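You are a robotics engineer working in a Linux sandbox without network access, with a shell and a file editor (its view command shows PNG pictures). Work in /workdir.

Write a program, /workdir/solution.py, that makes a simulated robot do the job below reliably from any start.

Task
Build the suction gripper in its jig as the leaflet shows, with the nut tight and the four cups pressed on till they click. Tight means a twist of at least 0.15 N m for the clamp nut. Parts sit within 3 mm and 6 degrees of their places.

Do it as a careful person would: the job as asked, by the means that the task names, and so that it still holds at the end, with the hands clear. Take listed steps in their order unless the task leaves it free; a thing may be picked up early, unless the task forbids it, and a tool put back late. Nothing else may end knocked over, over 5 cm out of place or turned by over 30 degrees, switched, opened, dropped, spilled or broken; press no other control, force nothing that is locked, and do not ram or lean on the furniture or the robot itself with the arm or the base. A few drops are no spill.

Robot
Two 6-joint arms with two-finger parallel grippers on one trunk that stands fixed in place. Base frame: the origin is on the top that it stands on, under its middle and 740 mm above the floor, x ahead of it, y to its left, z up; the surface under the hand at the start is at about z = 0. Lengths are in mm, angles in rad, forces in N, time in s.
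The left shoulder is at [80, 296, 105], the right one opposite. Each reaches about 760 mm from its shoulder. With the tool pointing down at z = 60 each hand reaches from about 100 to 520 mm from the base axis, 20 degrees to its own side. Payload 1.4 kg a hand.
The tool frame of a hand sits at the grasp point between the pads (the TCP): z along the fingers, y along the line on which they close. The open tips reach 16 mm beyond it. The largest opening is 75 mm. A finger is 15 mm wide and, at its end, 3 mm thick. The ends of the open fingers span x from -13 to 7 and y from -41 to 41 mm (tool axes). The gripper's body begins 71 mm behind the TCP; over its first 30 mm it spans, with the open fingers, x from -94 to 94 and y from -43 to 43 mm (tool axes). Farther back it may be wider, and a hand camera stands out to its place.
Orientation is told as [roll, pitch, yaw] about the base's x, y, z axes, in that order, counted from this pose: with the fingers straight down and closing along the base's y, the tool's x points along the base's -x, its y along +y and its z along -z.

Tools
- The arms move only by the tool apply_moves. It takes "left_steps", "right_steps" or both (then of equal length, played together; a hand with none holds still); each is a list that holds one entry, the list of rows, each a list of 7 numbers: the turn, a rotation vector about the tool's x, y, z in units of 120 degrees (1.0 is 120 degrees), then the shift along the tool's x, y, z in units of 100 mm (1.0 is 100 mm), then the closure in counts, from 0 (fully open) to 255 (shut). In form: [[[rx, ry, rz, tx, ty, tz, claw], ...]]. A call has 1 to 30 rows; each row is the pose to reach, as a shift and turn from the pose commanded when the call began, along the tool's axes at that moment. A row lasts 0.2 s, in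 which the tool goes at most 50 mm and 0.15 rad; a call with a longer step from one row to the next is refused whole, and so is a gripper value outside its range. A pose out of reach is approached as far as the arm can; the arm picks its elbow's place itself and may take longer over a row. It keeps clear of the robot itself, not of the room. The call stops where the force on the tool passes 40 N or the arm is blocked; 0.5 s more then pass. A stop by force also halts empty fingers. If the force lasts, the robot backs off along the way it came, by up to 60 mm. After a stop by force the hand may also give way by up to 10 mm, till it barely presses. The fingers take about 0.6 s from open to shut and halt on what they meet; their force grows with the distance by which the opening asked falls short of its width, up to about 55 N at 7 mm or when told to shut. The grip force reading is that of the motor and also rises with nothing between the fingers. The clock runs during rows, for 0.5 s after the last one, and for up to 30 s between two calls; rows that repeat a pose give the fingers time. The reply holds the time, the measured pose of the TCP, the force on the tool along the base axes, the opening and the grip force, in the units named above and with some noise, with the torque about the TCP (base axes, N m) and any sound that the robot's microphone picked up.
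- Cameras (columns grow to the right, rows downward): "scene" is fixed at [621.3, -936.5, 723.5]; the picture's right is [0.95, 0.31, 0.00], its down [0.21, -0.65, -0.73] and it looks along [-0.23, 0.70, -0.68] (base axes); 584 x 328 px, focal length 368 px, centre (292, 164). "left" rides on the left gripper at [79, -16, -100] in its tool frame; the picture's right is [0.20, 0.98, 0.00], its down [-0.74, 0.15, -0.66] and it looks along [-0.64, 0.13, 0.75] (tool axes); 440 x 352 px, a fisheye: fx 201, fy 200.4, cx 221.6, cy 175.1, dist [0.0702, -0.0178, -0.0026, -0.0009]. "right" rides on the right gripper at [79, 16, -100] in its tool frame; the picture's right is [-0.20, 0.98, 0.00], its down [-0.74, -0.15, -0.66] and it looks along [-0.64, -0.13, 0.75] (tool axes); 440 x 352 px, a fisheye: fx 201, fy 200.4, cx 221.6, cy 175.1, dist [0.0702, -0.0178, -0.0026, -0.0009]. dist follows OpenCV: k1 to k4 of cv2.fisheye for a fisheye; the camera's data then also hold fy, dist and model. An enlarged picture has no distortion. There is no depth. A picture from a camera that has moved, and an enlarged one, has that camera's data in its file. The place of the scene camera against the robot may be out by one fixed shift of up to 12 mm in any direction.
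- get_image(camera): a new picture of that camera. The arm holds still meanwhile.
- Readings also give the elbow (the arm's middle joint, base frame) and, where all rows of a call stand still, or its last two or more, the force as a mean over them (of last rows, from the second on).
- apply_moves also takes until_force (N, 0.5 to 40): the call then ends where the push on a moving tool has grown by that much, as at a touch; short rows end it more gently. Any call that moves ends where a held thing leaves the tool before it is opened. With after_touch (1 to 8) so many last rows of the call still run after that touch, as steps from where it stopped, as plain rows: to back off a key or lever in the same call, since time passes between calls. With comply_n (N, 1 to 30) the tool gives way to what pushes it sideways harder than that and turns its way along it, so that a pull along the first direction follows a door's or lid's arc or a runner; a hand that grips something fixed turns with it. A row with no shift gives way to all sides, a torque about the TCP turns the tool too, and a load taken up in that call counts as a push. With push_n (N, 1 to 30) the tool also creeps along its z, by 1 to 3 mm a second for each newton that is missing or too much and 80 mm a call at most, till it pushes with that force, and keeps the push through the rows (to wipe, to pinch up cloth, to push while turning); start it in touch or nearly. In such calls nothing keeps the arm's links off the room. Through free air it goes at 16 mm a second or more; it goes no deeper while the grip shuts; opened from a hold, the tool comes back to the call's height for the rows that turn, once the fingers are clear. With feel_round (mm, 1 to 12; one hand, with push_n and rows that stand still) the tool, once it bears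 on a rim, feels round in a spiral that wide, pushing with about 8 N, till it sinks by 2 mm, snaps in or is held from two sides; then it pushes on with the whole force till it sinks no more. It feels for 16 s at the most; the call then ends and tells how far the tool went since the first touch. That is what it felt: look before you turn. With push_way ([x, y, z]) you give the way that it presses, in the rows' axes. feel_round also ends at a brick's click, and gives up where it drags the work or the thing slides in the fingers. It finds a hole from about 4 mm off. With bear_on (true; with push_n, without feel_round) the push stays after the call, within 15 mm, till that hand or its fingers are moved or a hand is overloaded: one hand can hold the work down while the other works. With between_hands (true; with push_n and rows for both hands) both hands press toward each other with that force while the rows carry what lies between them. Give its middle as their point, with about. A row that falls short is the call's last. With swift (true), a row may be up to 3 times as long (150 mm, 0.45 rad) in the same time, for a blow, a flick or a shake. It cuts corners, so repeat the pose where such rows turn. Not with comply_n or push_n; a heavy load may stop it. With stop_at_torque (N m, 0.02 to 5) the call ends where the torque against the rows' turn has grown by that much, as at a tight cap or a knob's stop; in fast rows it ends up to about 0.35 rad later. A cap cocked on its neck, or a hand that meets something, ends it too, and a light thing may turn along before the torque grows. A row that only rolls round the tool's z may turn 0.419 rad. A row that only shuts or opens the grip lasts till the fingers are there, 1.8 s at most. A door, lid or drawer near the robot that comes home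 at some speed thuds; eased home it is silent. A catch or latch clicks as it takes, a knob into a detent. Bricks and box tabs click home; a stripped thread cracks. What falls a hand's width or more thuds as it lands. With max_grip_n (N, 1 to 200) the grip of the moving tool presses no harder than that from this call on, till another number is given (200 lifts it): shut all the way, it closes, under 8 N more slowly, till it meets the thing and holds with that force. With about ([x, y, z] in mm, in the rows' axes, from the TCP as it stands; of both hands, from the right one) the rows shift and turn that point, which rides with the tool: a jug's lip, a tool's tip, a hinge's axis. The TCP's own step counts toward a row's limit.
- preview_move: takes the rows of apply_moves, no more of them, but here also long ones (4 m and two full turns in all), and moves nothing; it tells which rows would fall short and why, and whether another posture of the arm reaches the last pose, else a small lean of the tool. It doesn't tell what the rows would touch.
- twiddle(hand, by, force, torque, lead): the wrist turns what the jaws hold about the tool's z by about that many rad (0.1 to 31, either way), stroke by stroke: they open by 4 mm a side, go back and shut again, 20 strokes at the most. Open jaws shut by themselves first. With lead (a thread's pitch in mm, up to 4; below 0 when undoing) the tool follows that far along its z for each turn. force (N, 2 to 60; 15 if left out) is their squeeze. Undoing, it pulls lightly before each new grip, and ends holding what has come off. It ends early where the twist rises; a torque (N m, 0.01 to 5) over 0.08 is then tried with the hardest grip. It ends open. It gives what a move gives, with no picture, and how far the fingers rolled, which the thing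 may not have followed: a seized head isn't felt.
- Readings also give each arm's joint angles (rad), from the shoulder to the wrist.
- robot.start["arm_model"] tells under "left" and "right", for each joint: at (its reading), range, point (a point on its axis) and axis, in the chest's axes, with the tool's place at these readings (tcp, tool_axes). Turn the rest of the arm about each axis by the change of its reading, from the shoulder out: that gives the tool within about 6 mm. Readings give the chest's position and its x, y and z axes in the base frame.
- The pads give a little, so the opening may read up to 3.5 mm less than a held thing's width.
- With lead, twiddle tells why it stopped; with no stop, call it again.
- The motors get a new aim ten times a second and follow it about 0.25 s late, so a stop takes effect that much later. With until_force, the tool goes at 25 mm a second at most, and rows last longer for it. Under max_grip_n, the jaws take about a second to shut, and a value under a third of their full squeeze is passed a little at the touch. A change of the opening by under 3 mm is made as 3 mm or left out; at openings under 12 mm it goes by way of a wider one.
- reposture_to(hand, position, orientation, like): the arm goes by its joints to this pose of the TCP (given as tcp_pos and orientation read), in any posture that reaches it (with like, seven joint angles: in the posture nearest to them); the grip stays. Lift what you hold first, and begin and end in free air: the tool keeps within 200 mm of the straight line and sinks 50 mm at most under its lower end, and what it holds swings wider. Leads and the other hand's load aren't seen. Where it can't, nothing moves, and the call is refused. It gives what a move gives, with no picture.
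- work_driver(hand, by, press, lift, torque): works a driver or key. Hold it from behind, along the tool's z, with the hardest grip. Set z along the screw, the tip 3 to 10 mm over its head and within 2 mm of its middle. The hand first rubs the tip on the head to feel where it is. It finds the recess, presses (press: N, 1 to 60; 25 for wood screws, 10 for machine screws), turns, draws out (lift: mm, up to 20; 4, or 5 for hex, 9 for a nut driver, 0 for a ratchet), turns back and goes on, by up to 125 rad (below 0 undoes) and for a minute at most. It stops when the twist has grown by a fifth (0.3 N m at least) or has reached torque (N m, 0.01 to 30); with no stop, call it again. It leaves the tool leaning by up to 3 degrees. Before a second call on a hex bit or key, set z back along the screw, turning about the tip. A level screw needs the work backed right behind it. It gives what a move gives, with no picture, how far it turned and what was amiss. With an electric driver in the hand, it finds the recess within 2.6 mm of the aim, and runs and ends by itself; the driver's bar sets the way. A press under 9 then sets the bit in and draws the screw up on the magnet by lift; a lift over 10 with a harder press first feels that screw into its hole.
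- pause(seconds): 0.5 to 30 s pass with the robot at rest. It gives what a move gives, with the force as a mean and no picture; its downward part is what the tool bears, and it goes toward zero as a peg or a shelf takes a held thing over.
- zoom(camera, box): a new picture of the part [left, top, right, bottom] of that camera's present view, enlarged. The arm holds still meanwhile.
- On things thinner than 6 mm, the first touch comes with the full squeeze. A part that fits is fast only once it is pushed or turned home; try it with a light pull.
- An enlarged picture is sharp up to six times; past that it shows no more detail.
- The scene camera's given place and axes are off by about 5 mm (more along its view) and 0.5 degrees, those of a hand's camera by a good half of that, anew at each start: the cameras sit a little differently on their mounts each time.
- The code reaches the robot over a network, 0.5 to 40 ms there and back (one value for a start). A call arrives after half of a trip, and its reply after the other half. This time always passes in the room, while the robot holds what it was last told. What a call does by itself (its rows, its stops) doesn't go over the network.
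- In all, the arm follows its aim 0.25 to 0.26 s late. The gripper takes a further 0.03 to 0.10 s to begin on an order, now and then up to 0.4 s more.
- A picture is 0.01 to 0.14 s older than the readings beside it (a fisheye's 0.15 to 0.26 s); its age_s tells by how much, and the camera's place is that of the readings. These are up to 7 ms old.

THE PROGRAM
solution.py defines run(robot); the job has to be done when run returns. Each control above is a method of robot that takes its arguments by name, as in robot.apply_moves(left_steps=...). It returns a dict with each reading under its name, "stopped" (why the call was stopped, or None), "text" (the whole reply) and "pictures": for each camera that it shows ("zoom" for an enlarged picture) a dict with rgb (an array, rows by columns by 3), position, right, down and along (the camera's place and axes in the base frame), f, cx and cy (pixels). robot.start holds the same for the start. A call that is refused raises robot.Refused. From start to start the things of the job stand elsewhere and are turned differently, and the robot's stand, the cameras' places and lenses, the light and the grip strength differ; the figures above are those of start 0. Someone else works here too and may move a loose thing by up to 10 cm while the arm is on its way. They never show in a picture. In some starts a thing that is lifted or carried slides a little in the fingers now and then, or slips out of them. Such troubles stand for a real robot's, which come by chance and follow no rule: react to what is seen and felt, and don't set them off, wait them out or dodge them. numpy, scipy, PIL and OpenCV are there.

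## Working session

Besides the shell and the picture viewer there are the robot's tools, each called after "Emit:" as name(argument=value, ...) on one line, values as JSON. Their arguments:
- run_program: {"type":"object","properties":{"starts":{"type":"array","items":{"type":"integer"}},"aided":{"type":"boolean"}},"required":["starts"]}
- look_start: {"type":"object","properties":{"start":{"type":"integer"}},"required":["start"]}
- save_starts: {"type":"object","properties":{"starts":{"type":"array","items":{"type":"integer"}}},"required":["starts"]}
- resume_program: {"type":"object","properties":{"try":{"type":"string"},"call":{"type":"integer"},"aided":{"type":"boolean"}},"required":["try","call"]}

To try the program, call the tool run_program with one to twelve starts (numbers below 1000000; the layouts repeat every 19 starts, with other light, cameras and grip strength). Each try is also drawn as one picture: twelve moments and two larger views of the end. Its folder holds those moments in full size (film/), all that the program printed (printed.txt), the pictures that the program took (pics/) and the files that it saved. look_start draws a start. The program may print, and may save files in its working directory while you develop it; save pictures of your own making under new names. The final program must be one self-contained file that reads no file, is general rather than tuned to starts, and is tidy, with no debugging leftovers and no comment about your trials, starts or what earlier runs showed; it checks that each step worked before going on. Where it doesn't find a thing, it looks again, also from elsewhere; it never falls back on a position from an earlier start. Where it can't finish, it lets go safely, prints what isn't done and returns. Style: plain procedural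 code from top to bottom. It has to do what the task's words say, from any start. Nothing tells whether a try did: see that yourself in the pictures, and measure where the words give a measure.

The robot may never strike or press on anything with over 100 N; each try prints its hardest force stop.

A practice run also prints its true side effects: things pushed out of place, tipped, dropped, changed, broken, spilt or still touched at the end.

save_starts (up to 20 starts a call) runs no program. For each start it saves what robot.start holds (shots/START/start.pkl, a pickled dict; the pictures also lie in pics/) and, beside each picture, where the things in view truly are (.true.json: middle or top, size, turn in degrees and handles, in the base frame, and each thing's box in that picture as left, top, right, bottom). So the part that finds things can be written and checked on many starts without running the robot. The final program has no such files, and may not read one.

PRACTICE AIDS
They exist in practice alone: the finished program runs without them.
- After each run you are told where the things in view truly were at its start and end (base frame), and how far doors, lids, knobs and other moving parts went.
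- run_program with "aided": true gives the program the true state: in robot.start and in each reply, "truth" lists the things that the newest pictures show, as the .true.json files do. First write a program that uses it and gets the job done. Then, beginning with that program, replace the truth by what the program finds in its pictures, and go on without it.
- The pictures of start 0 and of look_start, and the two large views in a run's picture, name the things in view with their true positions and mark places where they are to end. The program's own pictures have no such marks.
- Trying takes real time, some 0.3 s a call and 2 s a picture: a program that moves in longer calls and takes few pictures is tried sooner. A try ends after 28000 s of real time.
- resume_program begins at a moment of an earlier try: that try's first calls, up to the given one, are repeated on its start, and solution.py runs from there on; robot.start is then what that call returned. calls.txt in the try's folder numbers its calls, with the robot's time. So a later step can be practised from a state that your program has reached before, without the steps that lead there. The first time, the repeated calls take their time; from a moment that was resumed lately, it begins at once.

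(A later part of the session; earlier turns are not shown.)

Emit:
run_program(starts=[290,291,292,293,294,296,297,298,299,301,302,303], aided=false)

```text
start 290: the program ran to its end; ended at 1333 s after 808 calls; force stops 0; side effects: none; picture: runs/056_start290/film.png
truly, at the start (base frame, mm): square hub middle [242.0, -79.0, 35.0], turned 36.0 degrees; long arm middle [228.0, 193.0, 8.0], turned -24.0 degrees; short arm middle [573.0, -230.0, 11.0], turned 48.0 degrees; vacuum ejector middle [539.0, -520.0, 11.0], turned -144.0 degrees; cup stem middle [61.0, 64.0, 36.0], turned 33.0 degrees; coil spring middle [343.0, 46.0, 12.0], turned 31.0 degrees; cup stem middle [18.0, 110.0, 36.0], turned 72.0 degrees; coil spring middle [181.0, -290.0, 12.0], turned -92.0 degrees; cup stem middle [120.0, 31.0, 36.0], turned -56.0 degrees; coil spring middle [202.0, -35.0, 12.0], turned -102.0 degrees; cup stem middle [261.0, 21.0, 36.0], turned 95.0 degrees; coil spring middle [394.0, -14.0, 12.0], turned 159.0 degrees; clamp nut middle [554.0, -306.0, 9.0], turned 96.0 degrees; suction cup middle [460.0, -85.0, 16.0], turned 9.0 degrees; suction cup middle [437.0, -462.0, 16.0], turned 148.0 degrees; suction cup middle [681.0, -374.0, 16.0], turned 67.0 degrees
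truly, at the end (base frame, mm): square hub middle [364.0, -202.0, 45.0], turned 44.0 degrees; long arm middle [364.0, -202.0, 40.0], turned 135.0 degrees; short arm middle [364.0, -202.0, 43.0], turned 135.0 degrees; vacuum ejector middle [367.0, -205.0, 59.0], turned -45.0 degrees; cup stem middle [431.0, -269.0, 46.0], turned -41.0 degrees; coil spring middle [321.0, -244.0, 60.0], turned -3.0 degrees; cup stem middle [321.0, -244.0, 46.0], turned -19.0 degrees; coil spring middle [406.0, -159.0, 60.0], turned -42.0 degrees; cup stem middle [406.0, -159.0, 46.0], turned -116.0 degrees; coil spring middle [431.0, -269.0, 60.0], turned -168.0 degrees; cup stem middle [297.0, -134.0, 46.0], turned 65.0 degrees; coil spring middle [296.0, -135.0, 60.0], turned 149.0 degrees; clamp nut middle [364.0, -202.0, 79.0], turned -110.0 degrees; suction cup middle [297.0, -134.0, 88.0], turned 9.0 degrees; suction cup middle [431.0, -269.0, 88.0], turned 178.0 degrees; suction cup middle [321.0, -244.0, 88.0], turned 83.0 degrees
The gripper is built.

start 291: the program ran to its end; ended at 1344 s after 811 calls; force stops 0; side effects: none; picture: runs/056_start291/film.png
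truly, at the start (base frame, mm): square hub middle [169.0, 78.0, 35.0], turned 24.0 degrees; long arm middle [361.0, 92.0, 8.0], turned 125.0 degrees; short arm middle [505.0, -227.0, 11.0], turned 136.0 degrees; vacuum ejector middle [446.0, -379.0, 11.0], turned -16.0 degrees; cup stem middle [466.0, -13.0, 36.0], turned -134.0 degrees; coil spring middle [251.0, 76.0, 12.0], turned -173.0 degrees; cup stem middle [214.0, -62.0, 36.0], turned -13.0 degrees; cup stem middle [279.0, 229.0, 36.0], turned -150.0 degrees; coil spring middle [186.0, 144.0, 12.0], turned 74.0 degrees; cup stem middle [74.0, 132.0, 36.0], turned 45.0 degrees; coil spring middle [93.0, 11.0, 12.0], turned -92.0 degrees; clamp nut middle [285.0, -252.0, 9.0], turned -107.0 degrees; suction cup middle [768.0, -376.0, 16.0], turned -152.0 degrees; suction cup middle [608.0, -268.0, 16.0], turned -31.0 degrees; suction cup middle [497.0, -312.0, 16.0], turned -43.0 degrees; suction cup middle [667.0, -342.0, 16.0], turned -51.0 degrees
truly, at the end (base frame, mm): square hub middle [364.0, -131.0, 45.0], turned -46.0 degrees; long arm middle [364.0, -131.0, 40.0], turned 135.0 degrees; short arm middle [364.0, -131.0, 43.0], turned 135.0 degrees; vacuum ejector middle [367.0, -134.0, 59.0], turned -45.0 degrees; cup stem middle [297.0, -64.0, 46.0], turned -120.0 degrees; coil spring middle [296.0, -64.0, 60.0], turned 173.0 degrees; cup stem middle [406.0, -89.0, 46.0], turned -44.0 degrees; coil spring middle [406.0, -89.0, 60.0], turned -99.0 degrees; cup stem middle [322.0, -173.0, 46.0], turned 179.0 degrees; coil spring middle [321.0, -173.0, 60.0], turned 34.0 degrees; cup stem middle [431.0, -198.0, 46.0], turned -45.0 degrees; coil spring middle [431.0, -198.0, 60.0], turned -127.0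 degrees; clamp nut middle [364.0, -131.0, 79.0], turned -48.0 degrees; suction cup middle [322.0, -173.0, 88.0], turned -120.0 degrees; suction cup middle [431.0, -198.0, 88.0], turned -31.0 degrees; suction cup middle [406.0, -89.0, 88.0], turned -13.0 degrees
The gripper is built.

start 292: the program ran to its end; ended at 1257 s after 767 calls; force stops 0; side effects: none; picture: runs/056_start292/film.png
truly, at the start (base frame, mm): square hub middle [265.0, 3.0, 35.0], turned -138.0 degrees; long arm middle [347.0, 30.0, 8.0], turned -44.0 degrees; short arm middle [583.0, -200.0, 11.0], turned -114.0 degrees; vacuum ejector middle [470.0, -363.0, 11.0], turned -35.0 degrees; cup stem middle [183.0, -180.0, 36.0], turned -143.0 degrees; coil spring middle [199.0, 152.0, 12.0], turned -23.0 degrees; cup stem middle [351.0, 83.0, 36.0], turned -66.0 degrees; coil spring middle [137.0, 74.0, 12.0], turned -7.0 degrees; cup stem middle [213.0, 73.0, 36.0], turned 90.0 degrees; coil spring middle [72.0, 132.0, 12.0], turned 66.0 degrees; cup stem middle [83.0, 20.0, 36.0], turned 157.0 degrees; clamp nut middle [501.0, -444.0, 9.0], turned 53.0 degrees; suction cup middle [415.0, -405.0, 16.0], turned 143.0 degrees; suction cup middle [610.0, -370.0, 16.0], turned 116.0 degrees; suction cup middle [461.0, -89.0, 16.0], turned -165.0 degrees; suction cup middle [553.0, -286.0, 16.0], turned -46.0 degrees
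truly, at the end (base frame, mm): square hub middle [364.0, -202.0, 45.0], turned -136.0 degrees; long arm middle [364.0, -202.0, 40.0], turned 135.0 degrees; short arm middle [364.0, -202.0, 43.0], turned -45.0 degrees; vacuum ejector middle [367.0, -205.0, 59.0], turned -45.0 degrees; cup stem middle [407.0, -159.0, 46.0], turned -128.0 degrees; coil spring middle [321.0, -244.0, 60.0], turned -70.0 degrees; cup stem middle [322.0, -244.0, 46.0], turned -97.0 degrees; coil spring middle [431.0, -268.0, 60.0], turned -89.0 degrees; cup stem middle [297.0, -134.0, 46.0], turned 59.0 degrees; cup stem middle [431.0, -269.0, 46.0], turned 56.0 degrees; coil spring middle [406.0, -160.0, 60.0], turned 162.0 degrees; clamp nut middle [364.0, -202.0, 79.0], turned -102.0 degrees; suction cup middle [407.0, -159.0, 88.0], turned 173.0 degrees; suction cup middle [322.0, -244.0, 88.0], turned 145.0 degrees; suction cup middle [431.0, -269.0, 88.0], turned 178.0 degrees; suction cup middle [297.0, -134.0, 88.0], turned 14.0 degrees
The gripper is built.

start 293: the program ran to its end; ended at 1473 s after 916 calls; force stops 0; side effects: none; picture: runs/056_start293/film.png
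truly, at the start (base frame, mm): square hub middle [112.0, 18.0, 35.0], turned -126.0 degrees; long arm middle [302.0, 68.0, 8.0], turned -25.0 degrees; short arm middle [602.0, -207.0, 11.0], turned -141.0 degrees; vacuum ejector middle [278.0, -434.0, 11.0], turned -86.0 degrees; cup stem middle [294.0, -43.0, 36.0], turned 82.0 degrees; coil spring middle [431.0, -57.0, 12.0], turned -155.0 degrees; cup stem middle [146.0, -114.0, 36.0], turned 66.0 degrees; coil spring middle [167.0, -18.0, 12.0], turned -104.0 degrees; cup stem middle [208.0, -234.0, 36.0], turned 162.0 degrees; coil spring middle [16.0, 72.0, 12.0], turned 46.0 degrees; cup stem middle [289.0, 234.0, 36.0], turned 176.0 degrees; coil spring middle [195.0, 34.0, 12.0], turned 9.0 degrees; clamp nut middle [526.0, -428.0, 9.0], turned 64.0 degrees; suction cup middle [493.0, -81.0, 16.0], turned 101.0 degrees; suction cup middle [473.0, -477.0, 16.0], turned 140.0 degrees; suction cup middle [494.0, -320.0, 16.0], turned -13.0 degrees
truly, at the end (base frame, mm): square hub middle [364.0, -202.0, 45.0], turned 134.0 degrees; long arm middle [364.0, -201.0, 40.0], turned -45.0 degrees; short arm middle [364.0, -202.0, 43.0], turned 135.0 degrees; vacuum ejector middle [367.0, -205.0, 59.0], turned -45.0 degrees; cup stem middle [297.0, -134.0, 46.0], turned 66.0 degrees; coil spring middle [322.0, -244.0, 60.0], turned -180.0 degrees; cup stem middle [431.0, -269.0, 46.0], turned 21.0 degrees; coil spring middle [406.0, -159.0, 60.0], turned -152.0 degrees; cup stem middle [406.0, -159.0, 46.0], turned -169.0 degrees; coil spring middle [431.0, -268.0, 60.0], turned -35.0 degrees; cup stem middle [322.0, -244.0, 46.0], turned 132.0 degrees; coil spring middle [296.0, -134.0, 60.0], turned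 -39.0 degrees; clamp nut middle [364.0, -202.0, 79.0], turned -125.0 degrees; suction cup middle [297.0, -134.0, 88.0], turned 115.0 degrees; suction cup middle [431.0, -269.0, 88.0], turned 169.0 degrees; suction cup middle [322.0, -244.0, 88.0], turned 53.0 degrees
The gripper is built.

start 294: the program ran to its end; ended at 1468 s after 863 calls; force stops 0; side effects: none; picture: runs/056_start294/film.png
truly, at the start (base frame, mm): square hub middle [261.0, 166.0, 35.0], turned 133.0 degrees; long arm middle [405.0, 81.0, 8.0], turned -43.0 degrees; short arm middle [612.0, -200.0, 11.0], turned 119.0 degrees; vacuum ejector middle [481.0, -397.0, 11.0], turned 111.0 degrees; cup stem middle [42.0, 144.0, 36.0], turned -57.0 degrees; coil spring middle [275.0, -35.0, 12.0], turned -155.0 degrees; cup stem middle [294.0, 84.0, 36.0], turned 118.0 degrees; coil spring middle [212.0, 126.0, 12.0], turned -81.0 degrees; cup stem middle [362.0, 15.0, 36.0], turned -62.0 degrees; cup stem middle [-27.0, 189.0, 36.0], turned -139.0 degrees; coil spring middle [214.0, -93.0, 12.0], turned 15.0 degrees; clamp nut middle [494.0, -303.0, 9.0], turned -39.0 degrees; suction cup middle [478.0, -58.0, 16.0], turned 136.0 degrees; suction cup middle [418.0, -488.0, 16.0], turned -67.0 degrees; suction cup middle [690.0, -521.0, 16.0], turned 125.0 degrees; suction cup middle [589.0, -351.0, 16.0], turned -62.0 degrees
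truly, at the end (base frame, mm): square hub middle [399.0, -166.0, 45.0], turned 134.0 degrees; long arm middle [399.0, -166.0, 40.0], turned -45.0 degrees; short arm middle [399.0, -166.0, 43.0], turned 135.0 degrees; vacuum ejector middle [402.0, -170.0, 59.0], turned -45.0 degrees; cup stem middle [466.0, -233.0, 46.0], turned 167.0 degrees; coil spring middle [466.0, -233.0, 60.0], turned 163.0 degrees; cup stem middle [332.0, -99.0, 46.0], turned 87.0 degrees; coil spring middle [357.0, -209.0, 60.0], turned -132.0 degrees; cup stem middle [442.0, -124.0, 46.0], turned -77.0 degrees; cup stem middle [357.0, -209.0, 46.0], turned 101.0 degrees; coil spring middle [441.0, -124.0, 60.0], turned -12.0 degrees; clamp nut middle [399.0, -166.0, 79.0], turned 25.0 degrees; suction cup middle [466.0, -233.0, 88.0], turned 120.0 degrees; suction cup middle [442.0, -124.0, 88.0], turned -7.0 degrees; suction cup middle [357.0, -209.0, 88.0], turned 155.0 degrees; suction cup middle [332.0, -99.0, 88.0], turned -32.0 degrees
The gripper is built.

start 296: the program ran to its end; ended at 1294 s after 804 calls; force stops 0; side effects: none; picture: runs/056_start296/film.png
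truly, at the start (base frame, mm): square hub middle [89.0, -151.0, 35.0], turned 159.0 degrees; long arm middle [374.0, -28.0, 8.0], turned -51.0 degrees; short arm middle [687.0, -168.0, 11.0], turned -49.0 degrees; vacuum ejector middle [653.0, -381.0, 11.0], turned 134.0 degrees; cup stem middle [245.0, -297.0, 36.0], turned 95.0 degrees; cup stem middle [73.0, 46.0, 36.0], turned 8.0 degrees; coil spring middle [187.0, 22.0, 12.0], turned 146.0 degrees; cup stem middle [297.0, -28.0, 36.0], turned 55.0 degrees; coil spring middle [121.0, 107.0, 12.0], turned -51.0 degrees; cup stem middle [230.0, -15.0, 36.0], turned 62.0 degrees; clamp nut middle [500.0, -372.0, 9.0], turned 59.0 degrees; suction cup middle [656.0, -508.0, 16.0], turned 2.0 degrees; suction cup middle [335.0, -363.0, 16.0], turned 160.0 degrees; suction cup middle [570.0, -176.0, 16.0], turned -9.0 degrees; suction cup middle [430.0, -509.0, 16.0], turned -121.0 degrees; assembly jig middle [364.0, -202.0, 12.0], turned -45.0 degrees
truly, at the end (base frame, mm): square hub middle [364.0, -202.0, 45.0], turned 134.0 degrees; long arm middle [364.0, -202.0, 40.0], turned 135.0 degrees; short arm middle [364.0, -202.0, 43.0], turned -45.0 degrees; vacuum ejector middle [367.0, -205.0, 59.0], turned -44.0 degrees; cup stem middle [406.0, -159.0, 46.0], turned 155.0 degrees; coil spring middle [431.0, -269.0, 60.0], turned -32.0 degrees; cup stem middle [297.0, -135.0, 46.0], turned 37.0 degrees; coil spring middle [297.0, -135.0, 60.0], turned 107.0 degrees; cup stem middle [322.0, -244.0, 46.0], turned 24.0 degrees; coil spring middle [321.0, -244.0, 60.0], turned -126.0 degrees; cup stem middle [431.0, -269.0, 46.0], turned 2.0 degrees; coil spring middle [406.0, -159.0, 60.0], turned -10.0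 degrees; clamp nut middle [364.0, -202.0, 79.0], turned 65.0 degrees; suction cup middle [322.0, -244.0, 88.0], turned 31.0 degrees; suction cup middle [406.0, -159.0, 88.0], turned -170.0 degrees; suction cup middle [297.0, -135.0, 88.0], turned 6.0 degrees
The gripper is built.

start 297: the program ran to its end; ended at 1405 s after 848 calls; force stops 0; side effects: none; picture: runs/056_start297/film.png
truly, at the start (base frame, mm): square hub middle [382.0, 89.0, 35.0], turned 33.0 degrees; long arm middle [231.0, 105.0, 8.0], turned -31.0 degrees; short arm middle [590.0, -122.0, 11.0], turned 23.0 degrees; vacuum ejector middle [536.0, -311.0, 11.0], turned 154.0 degrees; cup stem middle [417.0, -3.0, 36.0], turned -96.0 degrees; coil spring middle [267.0, 170.0, 12.0], turned -85.0 degrees; cup stem middle [276.0, 265.0, 36.0], turned 6.0 degrees; cup stem middle [103.0, 33.0, 36.0], turned 56.0 degrees; coil spring middle [327.0, 256.0, 12.0], turned -71.0 degrees; coil spring middle [25.0, 167.0, 12.0], turned 28.0 degrees; clamp nut middle [693.0, -428.0, 9.0], turned -153.0 degrees; suction cup middle [608.0, -358.0, 16.0], turned 128.0 degrees; suction cup middle [636.0, -293.0, 16.0], turned 69.0 degrees; suction cup middle [744.0, -307.0, 16.0], turned 30.0 degrees; suction cup middle [462.0, -488.0, 16.0], turned 70.0 degrees; assembly jig middle [364.0, -131.0, 12.0], turned -45.0 degrees
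truly, at the end (base frame, mm): square hub middle [364.0, -131.0, 45.0], turned 44.0 degrees; long arm middle [364.0, -131.0, 40.0], turned 135.0 degrees; short arm middle [364.0, -131.0, 43.0], turned 135.0 degrees; vacuum ejector middle [367.0, -134.0, 59.0], turned -45.0 degrees; cup stem middle [297.0, -63.0, 46.0], turned -97.0 degrees; coil spring middle [297.0, -64.0, 60.0], turned -116.0 degrees; cup stem middle [321.0, -173.0, 46.0], turned -38.0 degrees; coil spring middle [406.0, -89.0, 60.0], turned -131.0 degrees; cup stem middle [431.0, -198.0, 46.0], turned -18.0 degrees; coil spring middle [322.0, -174.0, 60.0], turned 159.0 degrees; cup stem middle [406.0, -89.0, 46.0], turned -50.0 degrees; coil spring middle [431.0, -198.0, 60.0], turned -17.0 degrees; clamp nut middle [364.0, -131.0, 79.0], turned -97.0 degrees; suction cup middle [431.0, -198.0, 88.0], turned 143.0 degrees; suction cup middle [297.0, -63.0, 88.0], turned 115.0 degrees; suction cup middle [321.0, -173.0, 88.0], turned 46.0 degrees
The gripper is built.

start 298: the program ran to its end; ended at 1301 s after 793 calls; force stops 0; side effects: none; picture: runs/056_start298/film.png
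truly, at the start (base frame, mm): square hub middle [442.0, -67.0, 35.0], turned -25.0 degrees; long arm middle [280.0, -332.0, 8.0], turned 133.0 degrees; short arm middle [610.0, -298.0, 11.0], turned 134.0 degrees; vacuum ejector middle [413.0, -422.0, 11.0], turned -133.0 degrees; cup stem middle [370.0, 8.0, 36.0], turned 48.0 degrees; coil spring middle [478.0, -117.0, 12.0], turned 129.0 degrees; cup stem middle [211.0, 175.0, 36.0], turned 42.0 degrees; coil spring middle [321.0, 35.0, 12.0], turned 125.0 degrees; cup stem middle [303.0, -37.0, 36.0], turned -83.0 degrees; coil spring middle [106.0, -94.0, 12.0], turned -150.0 degrees; cup stem middle [248.0, 65.0, 36.0], turned 23.0 degrees; coil spring middle [381.0, -29.0, 12.0], turned -134.0 degrees; clamp nut middle [544.0, -576.0, 9.0], turned -125.0 degrees; suction cup middle [524.0, -164.0, 16.0], turned -170.0 degrees; suction cup middle [515.0, -460.0, 16.0], turned -57.0 degrees; suction cup middle [488.0, -387.0, 16.0], turned -3.0 degrees
truly, at the end (base frame, mm): square hub middle [364.0, -202.0, 45.0], turned -46.0 degrees; long arm middle [364.0, -202.0, 40.0], turned 135.0 degrees; short arm middle [364.0, -202.0, 43.0], turned 135.0 degrees; vacuum ejector middle [367.0, -205.0, 59.0], turned -45.0 degrees; cup stem middle [297.0, -134.0, 46.0], turned 18.0 degrees; coil spring middle [321.0, -244.0, 60.0], turned 116.0 degrees; cup stem middle [321.0, -244.0, 46.0], turned -18.0 degrees; coil spring middle [296.0, -134.0, 60.0], turned 107.0 degrees; cup stem middle [431.0, -269.0, 46.0], turned -127.0 degrees; coil spring middle [430.0, -269.0, 60.0], turned 134.0 degrees; cup stem middle [406.0, -159.0, 46.0], turned -22.0 degrees; coil spring middle [406.0, -159.0, 60.0], turned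 -152.0 degrees; clamp nut middle [364.0, -202.0, 79.0], turned -69.0 degrees; suction cup middle [297.0, -134.0, 88.0], turned -110.0 degrees; suction cup middle [321.0, -244.0, 88.0], turned -27.0 degrees; suction cup middle [431.0, -269.0, 88.0], turned 11.0 degrees
The gripper is built.

start 299: the program ran to its end; ended at 1259 s after 777 calls; force stops 0; side effects: none; picture: runs/056_start299/film.png
truly, at the start (base frame, mm): square hub middle [127.0, -150.0, 35.0], turned -111.0 degrees; long arm middle [104.0, -29.0, 8.0], turned -147.0 degrees; short arm middle [534.0, -168.0, 11.0], turned 66.0 degrees; vacuum ejector middle [442.0, -429.0, 11.0], turned 154.0 degrees; cup stem middle [384.0, -21.0, 36.0], turned 25.0 degrees; cup stem middle [265.0, 55.0, 36.0], turned -72.0 degrees; coil spring middle [287.0, -304.0, 12.0], turned -9.0 degrees; cup stem middle [230.0, -33.0, 36.0], turned -51.0 degrees; coil spring middle [306.0, 199.0, 12.0], turned -32.0 degrees; cup stem middle [109.0, 133.0, 36.0], turned 32.0 degrees; coil spring middle [235.0, 157.0, 12.0], turned -102.0 degrees; clamp nut middle [478.0, -370.0, 9.0], turned -41.0 degrees; suction cup middle [425.0, -61.0, 16.0], turned -16.0 degrees; suction cup middle [560.0, -366.0, 16.0], turned 97.0 degrees; suction cup middle [591.0, -469.0, 16.0], turned -16.0 degrees; suction cup middle [535.0, -560.0, 16.0], turned -53.0 degrees
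truly, at the end (base frame, mm): square hub middle [364.0, -202.0, 45.0], turned -136.0 degrees; long arm middle [364.0, -202.0, 40.0], turned 135.0 degrees; short arm middle [364.0, -201.0, 43.0], turned 135.0 degrees; vacuum ejector middle [367.0, -205.0, 59.0], turned -45.0 degrees; cup stem middle [297.0, -134.0, 46.0], turned 10.0 degrees; coil spring middle [431.0, -268.0, 60.0], turned -146.0 degrees; cup stem middle [431.0, -269.0, 46.0], turned -131.0 degrees; coil spring middle [406.0, -159.0, 60.0], turned 57.0 degrees; cup stem middle [406.0, -159.0, 46.0], turned -96.0 degrees; coil spring middle [322.0, -244.0, 60.0], turned -82.0 degrees; cup stem middle [322.0, -244.0, 46.0], turned 3.0 degrees; coil spring middle [296.0, -134.0, 60.0], turned -138.0 degrees; clamp nut middle [364.0, -202.0, 79.0], turned 21.0 degrees; suction cup middle [406.0, -159.0, 88.0], turned -31.0 degrees; suction cup middle [431.0, -269.0, 88.0], turned 112.0 degrees; suction cup middle [322.0, -244.0, 88.0], turned 15.0 degrees
The gripper is built.

start 301: the program ran to its end; ended at 1469 s after 891 calls; force stops 0; side effects: none; picture: runs/056_start301/film.png
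truly, at the start (base frame, mm): square hub middle [160.0, -92.0, 35.0], turned 56.0 degrees; long arm middle [318.0, 100.0, 8.0], turned -39.0 degrees; short arm middle [714.0, -575.0, 11.0], turned 138.0 degrees; vacuum ejector middle [400.0, -359.0, 11.0], turned -129.0 degrees; cup stem middle [514.0, -100.0, 36.0], turned 19.0 degrees; coil spring middle [266.0, -65.0, 12.0], turned 166.0 degrees; cup stem middle [500.0, -56.0, 36.0], turned -22.0 degrees; coil spring middle [205.0, 123.0, 12.0], turned 47.0 degrees; cup stem middle [370.0, 168.0, 36.0], turned 53.0 degrees; coil spring middle [265.0, 259.0, 12.0], turned -168.0 degrees; cup stem middle [79.0, -71.0, 36.0], turned -69.0 degrees; coil spring middle [275.0, 47.0, 12.0], turned -134.0 degrees; clamp nut middle [589.0, -190.0, 9.0], turned -72.0 degrees; suction cup middle [646.0, -237.0, 16.0], turned 173.0 degrees; suction cup middle [610.0, -357.0, 16.0], turned 122.0 degrees; suction cup middle [430.0, -457.0, 16.0], turned -89.0 degrees
truly, at the end (base frame, mm): square hub middle [400.0, -166.0, 45.0], turned 45.0 degrees; long arm middle [399.0, -166.0, 40.0], turned 135.0 degrees; short arm middle [399.0, -166.0, 43.0], turned 135.0 degrees; vacuum ejector middle [403.0, -170.0, 59.0], turned -45.0 degrees; cup stem middle [466.0, -233.0, 46.0], turned 20.0 degrees; coil spring middle [442.0, -124.0, 60.0], turned 132.0 degrees; cup stem middle [332.0, -99.0, 46.0], turned -8.0 degrees; coil spring middle [332.0, -99.0, 60.0], turned 18.0 degrees; cup stem middle [357.0, -209.0, 46.0], turned 7.0 degrees; coil spring middle [357.0, -209.0, 60.0], turned 140.0 degrees; cup stem middle [442.0, -124.0, 46.0], turned -115.0 degrees; coil spring middle [466.0, -234.0, 60.0], turned 180.0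 degrees; clamp nut middle [400.0, -166.0, 79.0], turned -14.0 degrees; suction cup middle [357.0, -209.0, 88.0], turned 173.0 degrees; suction cup middle [332.0, -99.0, 88.0], turned 167.0 degrees; suction cup middle [442.0, -124.0, 88.0], turned -45.0 degrees
The gripper is built.

start 302: the program ran to its end; ended at 1519 s after 915 calls; force stops 0; side effects: none; picture: runs/056_start302/film.png
truly, at the start (base frame, mm): square hub middle [201.0, -40.0, 35.0], turned 69.0 degrees; long arm middle [324.0, 6.0, 8.0], turned -40.0 degrees; short arm middle [345.0, -442.0, 11.0], turned -107.0 degrees; vacuum ejector middle [487.0, -413.0, 11.0], turned -152.0 degrees; cup stem middle [285.0, -63.0, 36.0], turned -65.0 degrees; coil spring middle [415.0, -3.0, 12.0], turned -96.0 degrees; cup stem middle [127.0, 84.0, 36.0], turned -66.0 degrees; coil spring middle [50.0, 91.0, 12.0], turned 84.0 degrees; cup stem middle [174.0, -241.0, 36.0], turned -29.0 degrees; coil spring middle [260.0, 153.0, 12.0], turned -96.0 degrees; cup stem middle [164.0, 62.0, 36.0], turned 97.0 degrees; coil spring middle [59.0, 144.0, 12.0], turned 60.0 degrees; clamp nut middle [278.0, -323.0, 9.0], turned -50.0 degrees; suction cup middle [604.0, -389.0, 16.0], turned 147.0 degrees; suction cup middle [716.0, -501.0, 16.0], turned 44.0 degrees; suction cup middle [701.0, -382.0, 16.0], turned -10.0 degrees
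truly, at the end (base frame, mm): square hub middle [364.0, -202.0, 45.0], turned 44.0 degrees; long arm middle [364.0, -202.0, 40.0], turned -45.0 degrees; short arm middle [364.0, -202.0, 43.0], turned -45.0 degrees; vacuum ejector middle [367.0, -205.0, 59.0], turned -46.0 degrees; cup stem middle [431.0, -269.0, 46.0], turned -109.0 degrees; coil spring middle [297.0, -134.0, 60.0], turned -45.0 degrees; cup stem middle [321.0, -244.0, 46.0], turned -141.0 degrees; coil spring middle [406.0, -159.0, 60.0], turned -17.0 degrees; coil spring middle [321.0, -244.0, 60.0], turned 177.0 degrees; coil spring middle [431.0, -269.0, 60.0], turned 6.0 degrees; clamp nut middle [364.0, -202.0, 79.0], turned 19.0 degrees; suction cup middle [406.0, -159.0, 88.0], turned -117.0 degrees; suction cup middle [321.0, -244.0, 88.0], turned 60.0 degrees; suction cup middle [297.0, -134.0, 88.0], turned 36.0 degrees; suction cup middle [431.0, -269.0, 88.0], turned 125.0 degrees; assembly jig middle [364.0, -202.0, 12.0], turned -45.0 degrees
The gripper is built.

start 303: the program ran to its end; ended at 1345 s after 819 calls; force stops 0; side effects: none; picture: runs/056_start303/film.png
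truly, at the start (base frame, mm): square hub middle [216.0, 66.0, 35.0], turned 2.0 degrees; long arm middle [282.0, 237.0, 8.0], turned 137.0 degrees; short arm middle [502.0, -162.0, 11.0], turned 54.0 degrees; vacuum ejector middle [483.0, -343.0, 11.0], turned 57.0 degrees; cup stem middle [215.0, 178.0, 36.0], turned 35.0 degrees; coil spring middle [260.0, -37.0, 12.0], turned -24.0 degrees; cup stem middle [160.0, -216.0, 36.0], turned 19.0 degrees; coil spring middle [315.0, 18.0, 12.0], turned -64.0 degrees; cup stem middle [378.0, -18.0, 36.0], turned 94.0 degrees; coil spring middle [116.0, -135.0, 12.0], turned 111.0 degrees; cup stem middle [397.0, 125.0, 36.0], turned 8.0 degrees; clamp nut middle [616.0, -550.0, 9.0], turned -153.0 degrees; suction cup middle [569.0, -434.0, 16.0], turned -43.0 degrees; suction cup middle [318.0, -433.0, 16.0], turned -44.0 degrees; suction cup middle [519.0, -502.0, 16.0], turned -80.0 degrees; suction cup middle [746.0, -449.0, 16.0], turned 2.0 degrees
truly, at the end (base frame, mm): square hub middle [364.0, -202.0, 45.0], turned -46.0 degrees; long arm middle [364.0, -202.0, 40.0], turned -45.0 degrees; short arm middle [364.0, -202.0, 43.0], turned 135.0 degrees; vacuum ejector middle [367.0, -205.0, 59.0], turned -45.0 degrees; cup stem middle [297.0, -134.0, 46.0], turned -9.0 degrees; coil spring middle [430.0, -269.0, 60.0], turned -80.0 degrees; cup stem middle [406.0, -159.0, 46.0], turned 49.0 degrees; coil spring middle [296.0, -134.0, 60.0], turned -88.0 degrees; cup stem middle [431.0, -269.0, 46.0], turned 50.0 degrees; coil spring middle [406.0, -160.0, 60.0], turned 105.0 degrees; cup stem middle [322.0, -244.0, 46.0], turned -53.0 degrees; coil spring middle [321.0, -244.0, 60.0], turned -4.0 degrees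; clamp nut middle [364.0, -202.0, 79.0], turned -114.0 degrees; suction cup middle [297.0, -134.0, 88.0], turned -13.0 degrees; suction cup middle [406.0, -159.0, 88.0], turned 1.0 degrees; suction cup middle [431.0, -269.0, 88.0], turned -50.0 degrees
The gripper is built.
```

```bash
cd /workdir && ls runs/056_start290 runs/056_start290/film | head -40; head -c 1500 runs/056_start290/calls.txt; echo; cat runs/056_start290/printed.txt; ls runs/056_start290/pics | wc -l
```

```text
runs/056_start290:
calls.txt
film
film.png
pics
printed.txt
solution.py

runs/056_start290/film:
00_0s.png
01_40s.png
02_94s.png
03_140s.png
04_199s.png
05_318s.png
06_446s.png
07_688s.png
08_804s.png
09_941s.png
10_1155s.png
11_1333s.png
1 0.8 s reposture_to
2 1.5 s reposture_to
3 6.1 s apply_moves
4 9.9 s apply_moves
5 9.9 s get_image
6 9.9 s zoom
7 10.0 s zoom
8 10.0 s zoom
9 10.1 s zoom
10 10.1 s zoom
11 10.1 s zoom
12 10.2 s zoom
13 10.2 s zoom
14 10.2 s zoom
15 10.3 s zoom
16 10.3 s zoom
17 10.4 s zoom
18 10.4 s zoom
19 10.4 s zoom
20 11.4 s zoom
21 12.3 s zoom
22 13.9 s zoom
23 14.0 s zoom
24 14.0 s zoom
25 14.1 s zoom
26 18.6 s apply_moves
27 22.3 s apply_moves
28 23.3 s pause
29 23.3 s zoom
30 23.4 s zoom
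31 26.4 s apply_moves
32 27.4 s pause
33 27.4 s zoom
34 27.5 s zoom
35 30.7 s apply_moves
36 34.9 s apply_moves
37 35.9 s pause
38 36.0 s zoom
39 36.0 s zoom
40 39.1 s apply_moves
41 40.1 s pause
42 40.1 s zoom
43 40.1 s zoom
44 42.4 s apply_moves
45 43.4 s pause
46 43.5 s zoom
47 47.6 s apply_moves
48 51.6 s apply_moves
49 52.6 s pause
50 52.6 s zoom
51 55.3 s apply_moves
52 56.3 s pause
53 56.4 s zoom
54 61.2 s apply_moves
55 65.2 s apply_moves
56 67.9 s apply_moves
57 68.9 s pause
58 69.0 s zoom
59 69.0 s zoom
60 72.7 s apply_moves
61 73.7 s pause
62 73.7 s zoom
63 73.7 s zoom
64 76.0 s apply_moves
65 77.0 s pause
66 77.1 s zoom
67 77.1 s zoom
68 79.4 s apply_moves
69 80.4 s pause
70 80.4 s zoom
71 80.5 s zoom
72 83.3 s apply_moves
73 84.4 s pause
74 84.4 s zoom
75 86.7 s apply_moves
76 87.7 s pause
77 87.7 s zoom
78 94.2 s apply_moves
79 95.2 s pause
80 95.2 s zoom
81 97.7 s apply_moves
82 98.7 s pause
83 98.7 s zoom
84 101.0 s apply_moves
85 102.0 s pause
86 102.0 s zoom
87 104.6 s apply_moves
8
The gripper is built.
338
```

View /workdir/runs/056_start302/film.png

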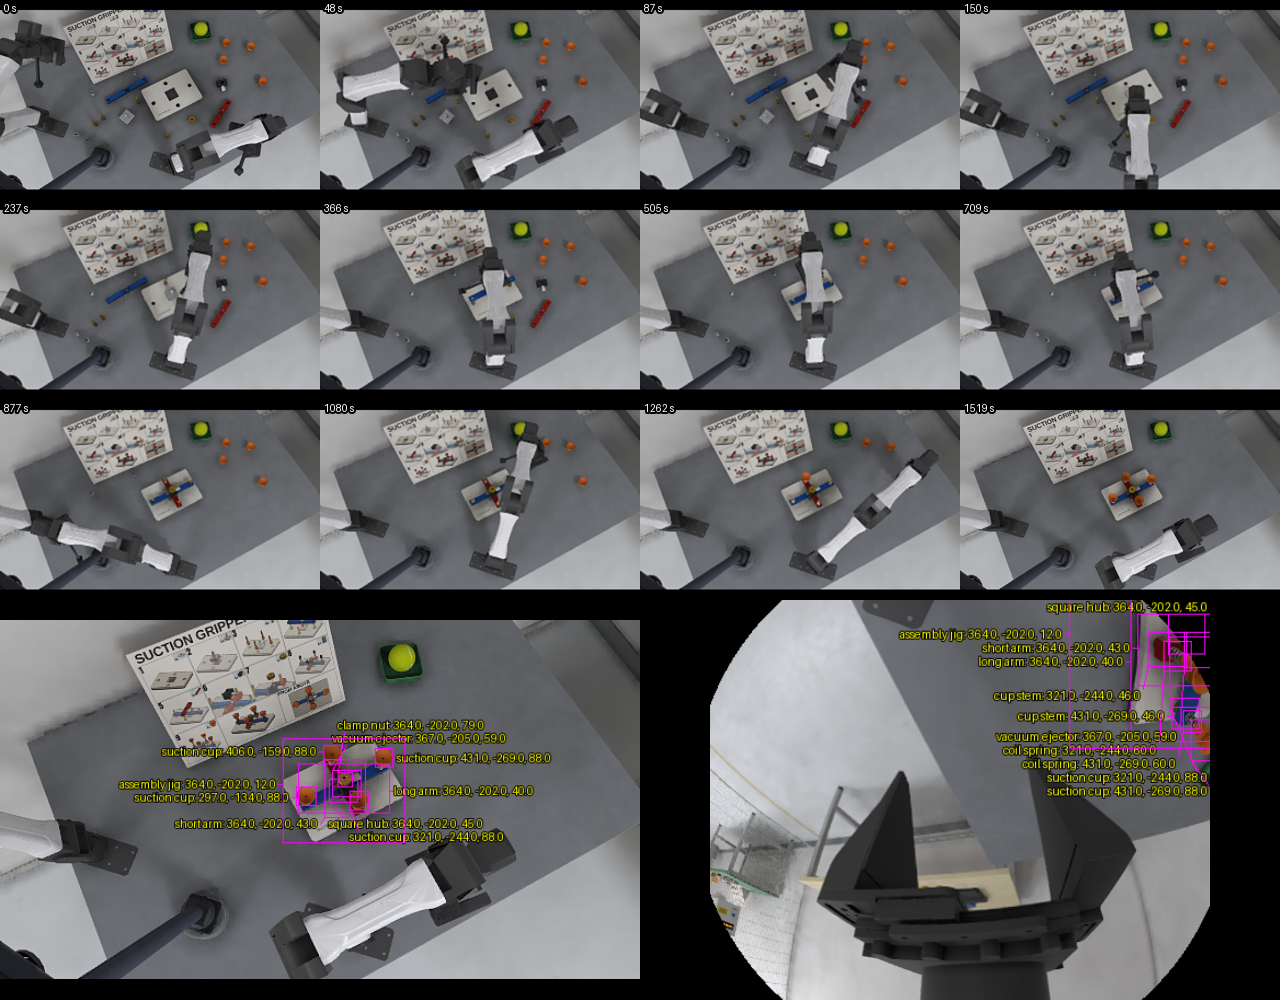

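```bash
cd /workdir && python3 - <<'E'
from PIL import Image, ImageDraw
import glob
ds=sorted(glob.glob('runs/056_start*'))
W,H=420,300
M=Image.new('RGB',(W*4,H*3))
for i,d in enumerate(ds):
    f=sorted(glob.glob(d+'/film/*.png'))[-1]
    im=Image.open(f).convert('RGB'); 
    if i==0: print(im.size)
    w,h=im.size
    im=im.crop((int(w*.33),int(h*.15),int(w*.75),int(h*.15+w*.42*H/W))).resize((W,H),Image.LANCZOS)
    ImageDraw.Draw(im).text((4,4),d[-3:],fill='yellow')
    M.paste(im,((i%4)*W,(i//4)*H))
M.save('/tmp/ends56.png')
E
for d in runs/056_start*; do echo -n "$d: "; cut -d' ' -f4- $d/calls.txt | sort | uniq -c | sort -rn | tr '\n' ';' | tr -s ' ' | cut -c1-260; echo; cmp $d/solution.py solution.py; done; ls runs/056_start290/pics | tail -5
```

```text
(640, 400)
runs/056_start290:  496 apply_moves; 165 zoom; 123 pause; 23 reposture_to; 1 get_image;

runs/056_start291:  503 apply_moves; 163 zoom; 124 pause; 20 reposture_to; 1 get_image;

runs/056_start292:  467 apply_moves; 160 zoom; 120 pause; 19 reposture_to; 1 get_image;

runs/056_start293:  551 apply_moves; 199 zoom; 139 pause; 25 reposture_to; 2 get_image;

runs/056_start294:  532 apply_moves; 173 zoom; 136 pause; 21 reposture_to; 1 get_image;

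runs/056_start296:  487 apply_moves; 167 zoom; 127 pause; 22 reposture_to; 1 get_image;

runs/056_start297:  504 apply_moves; 186 zoom; 132 pause; 24 reposture_to; 2 get_image;

runs/056_start298:  485 apply_moves; 162 zoom; 125 pause; 20 reposture_to; 1 get_image;

runs/056_start299:  464 apply_moves; 171 zoom; 121 pause; 19 reposture_to; 2 get_image;

runs/056_start301:  541 apply_moves; 192 zoom; 135 pause; 21 reposture_to; 2 get_image;

runs/056_start302:  554 apply_moves; 185 zoom; 138 pause; 37 reposture_to; 1 get_image;

runs/056_start303:  506 apply_moves; 162 zoom; 127 pause; 23 reposture_to; 1 get_image;

851_zoom.png
858_zoom.json
858_zoom.png
866_zoom.json
866_zoom.png
```

View /tmp/ends56.png

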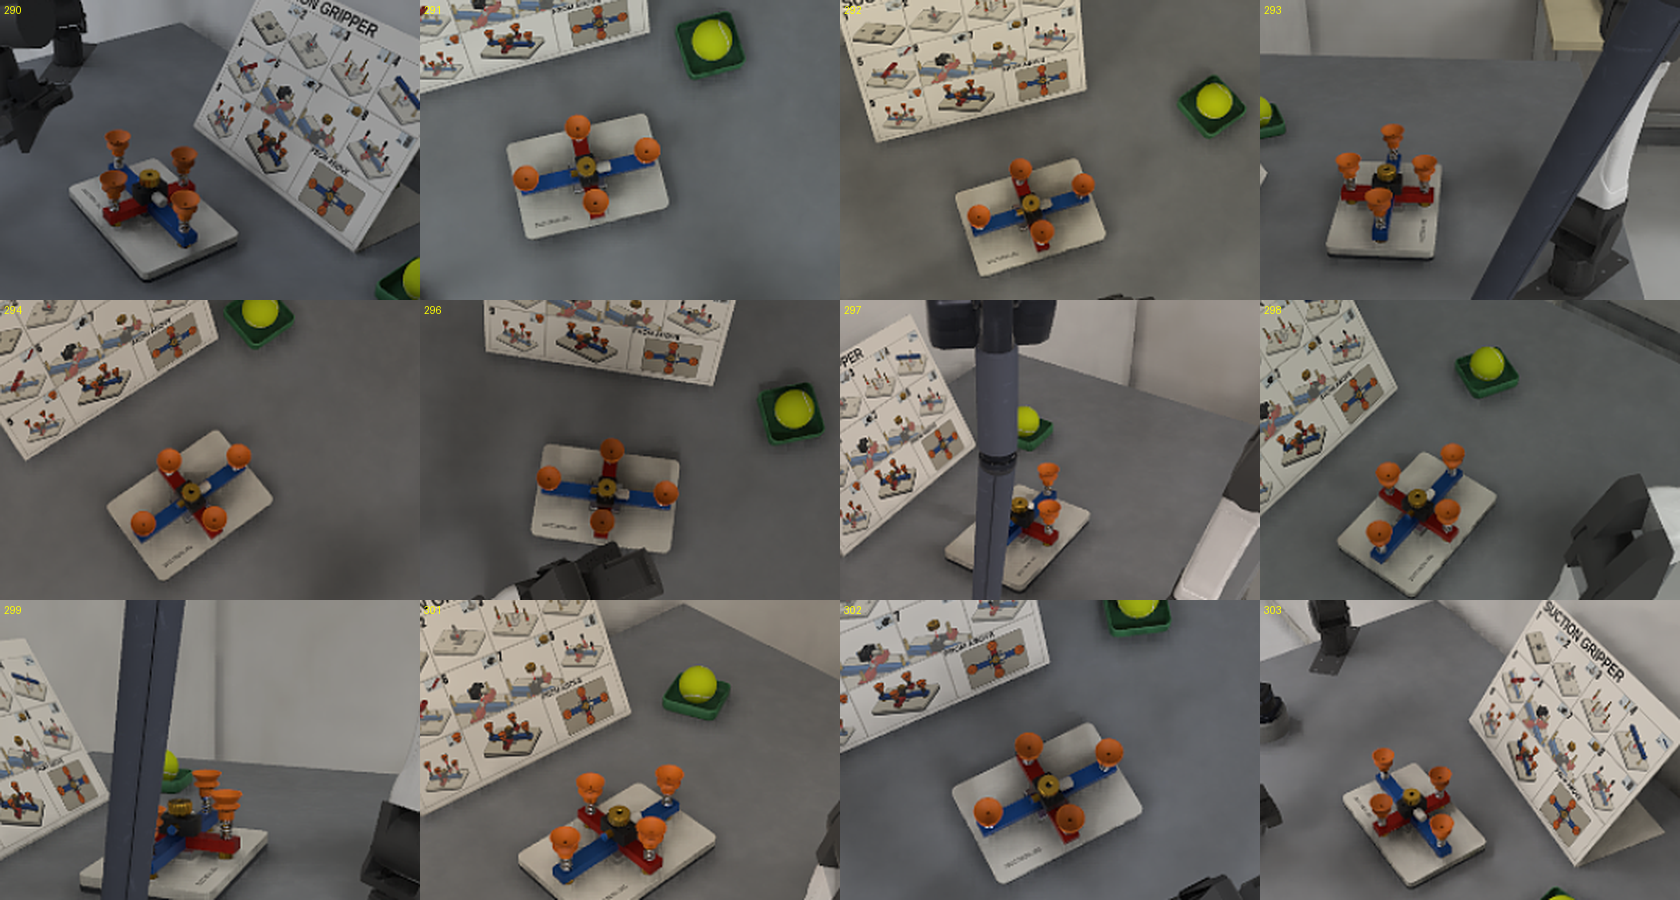

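```bash
cd /workdir && cat runs/056_start297/pics/$(ls runs/056_start297/pics | sort -n | grep json | tail -1); echo; python3 - <<'E'
from PIL import Image, ImageDraw
import glob,os
M=Image.new('RGB',(1600,800))
for r,s in enumerate((297,299)):
    fs=sorted(glob.glob(f'runs/056_start{s}/pics/*.png'),key=lambda p:int(os.path.basename(p).split('_')[0]))[-4:]
    for i,f in enumerate(fs):
        im=Image.open(f).convert('RGB'); im.thumbnail((400,400))
        ImageDraw.Draw(im).text((4,4),f'{s} '+os.path.basename(f),fill='yellow')
        M.paste(im,(i*400,r*400))
M.save('/tmp/last56.png')
E
sed -n '/^def run/,$p' solution.py
```

```text
{"position": [226.4, -205.2, 212.0], "right": [-0.3176, 0.9482, -0.0056], "down": [0.5587, 0.1918, 0.8069], "along": [0.7662, 0.2532, -0.5907], "f": 606.6, "cx": 213.1, "cy": 383.7, "age_s": 0.229}
def run(robot):
    begin(robot)
    to_do = [kind for kind in GRIPS for _ in range(STOCK[kind])]
    try:
        trouble = survey() or build(to_do)
    except (robot.Refused, ValueError, cv2.error) as error:
        trouble = "the work broke off (%s)" % error
    with contextlib.suppress(robot.Refused):
        withdraw()
    print("Not done: %s. Not in place: %s." % (trouble, ", ".join(to_do)) if trouble else "The gripper is built.")
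```

View /tmp/last56.png

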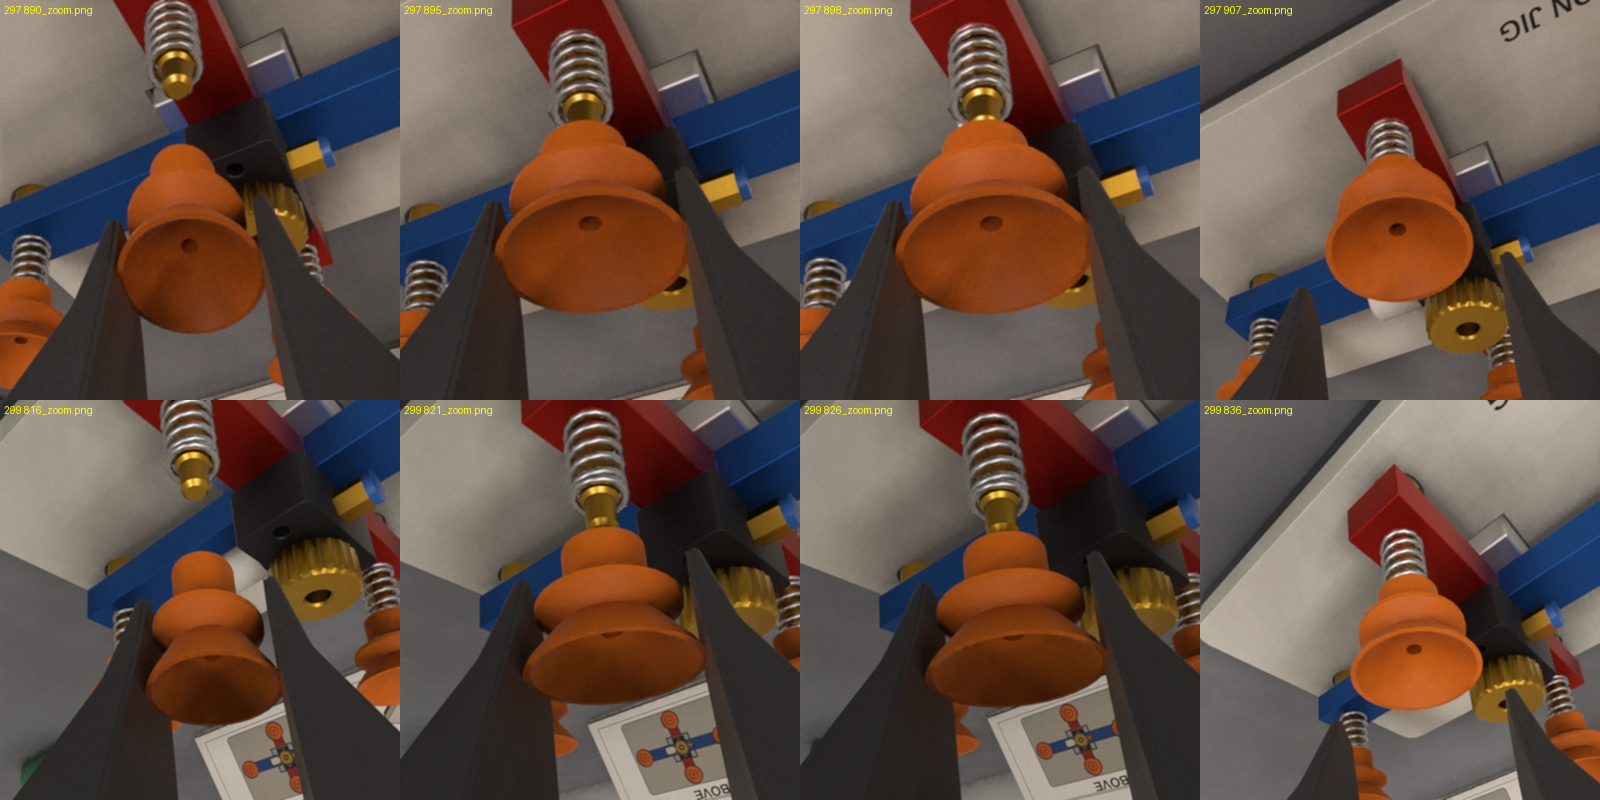

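```bash
cd /workdir && cat > dev/sheet56.py <<'E'
from PIL import Image, ImageDraw
import glob,os,sys
for d in sorted(glob.glob('runs/056_start*')):
    fs=sorted(glob.glob(d+'/pics/*.png'),key=lambda p:int(os.path.basename(p).split('_')[0]))
    fs=[f for f in fs if int(os.path.basename(f).split('_')[0])>30]
    T=104;C=17
    R=(len(fs)+C-1)//C
    M=Image.new('RGB',(T*C,T*R))
    for i,f in enumerate(fs):
        im=Image.open(f).convert('RGB'); im.thumbnail((T,T))
        ImageDraw.Draw(im).text((2,0),os.path.basename(f).split('_')[0],fill='cyan')
        M.paste(im,((i%C)*T,(i//C)*T))
    M.save('/tmp/sheet_%s.png'%d[-3:]); print(d,len(fs))
E
python3 dev/sheet56.py
```

```text
runs/056_start290 145
runs/056_start291 143
runs/056_start292 143
runs/056_start293 179
runs/056_start294 152
runs/056_start296 147
runs/056_start297 166
runs/056_start298 142
runs/056_start299 151
runs/056_start301 172
runs/056_start302 164
runs/056_start303 145
```

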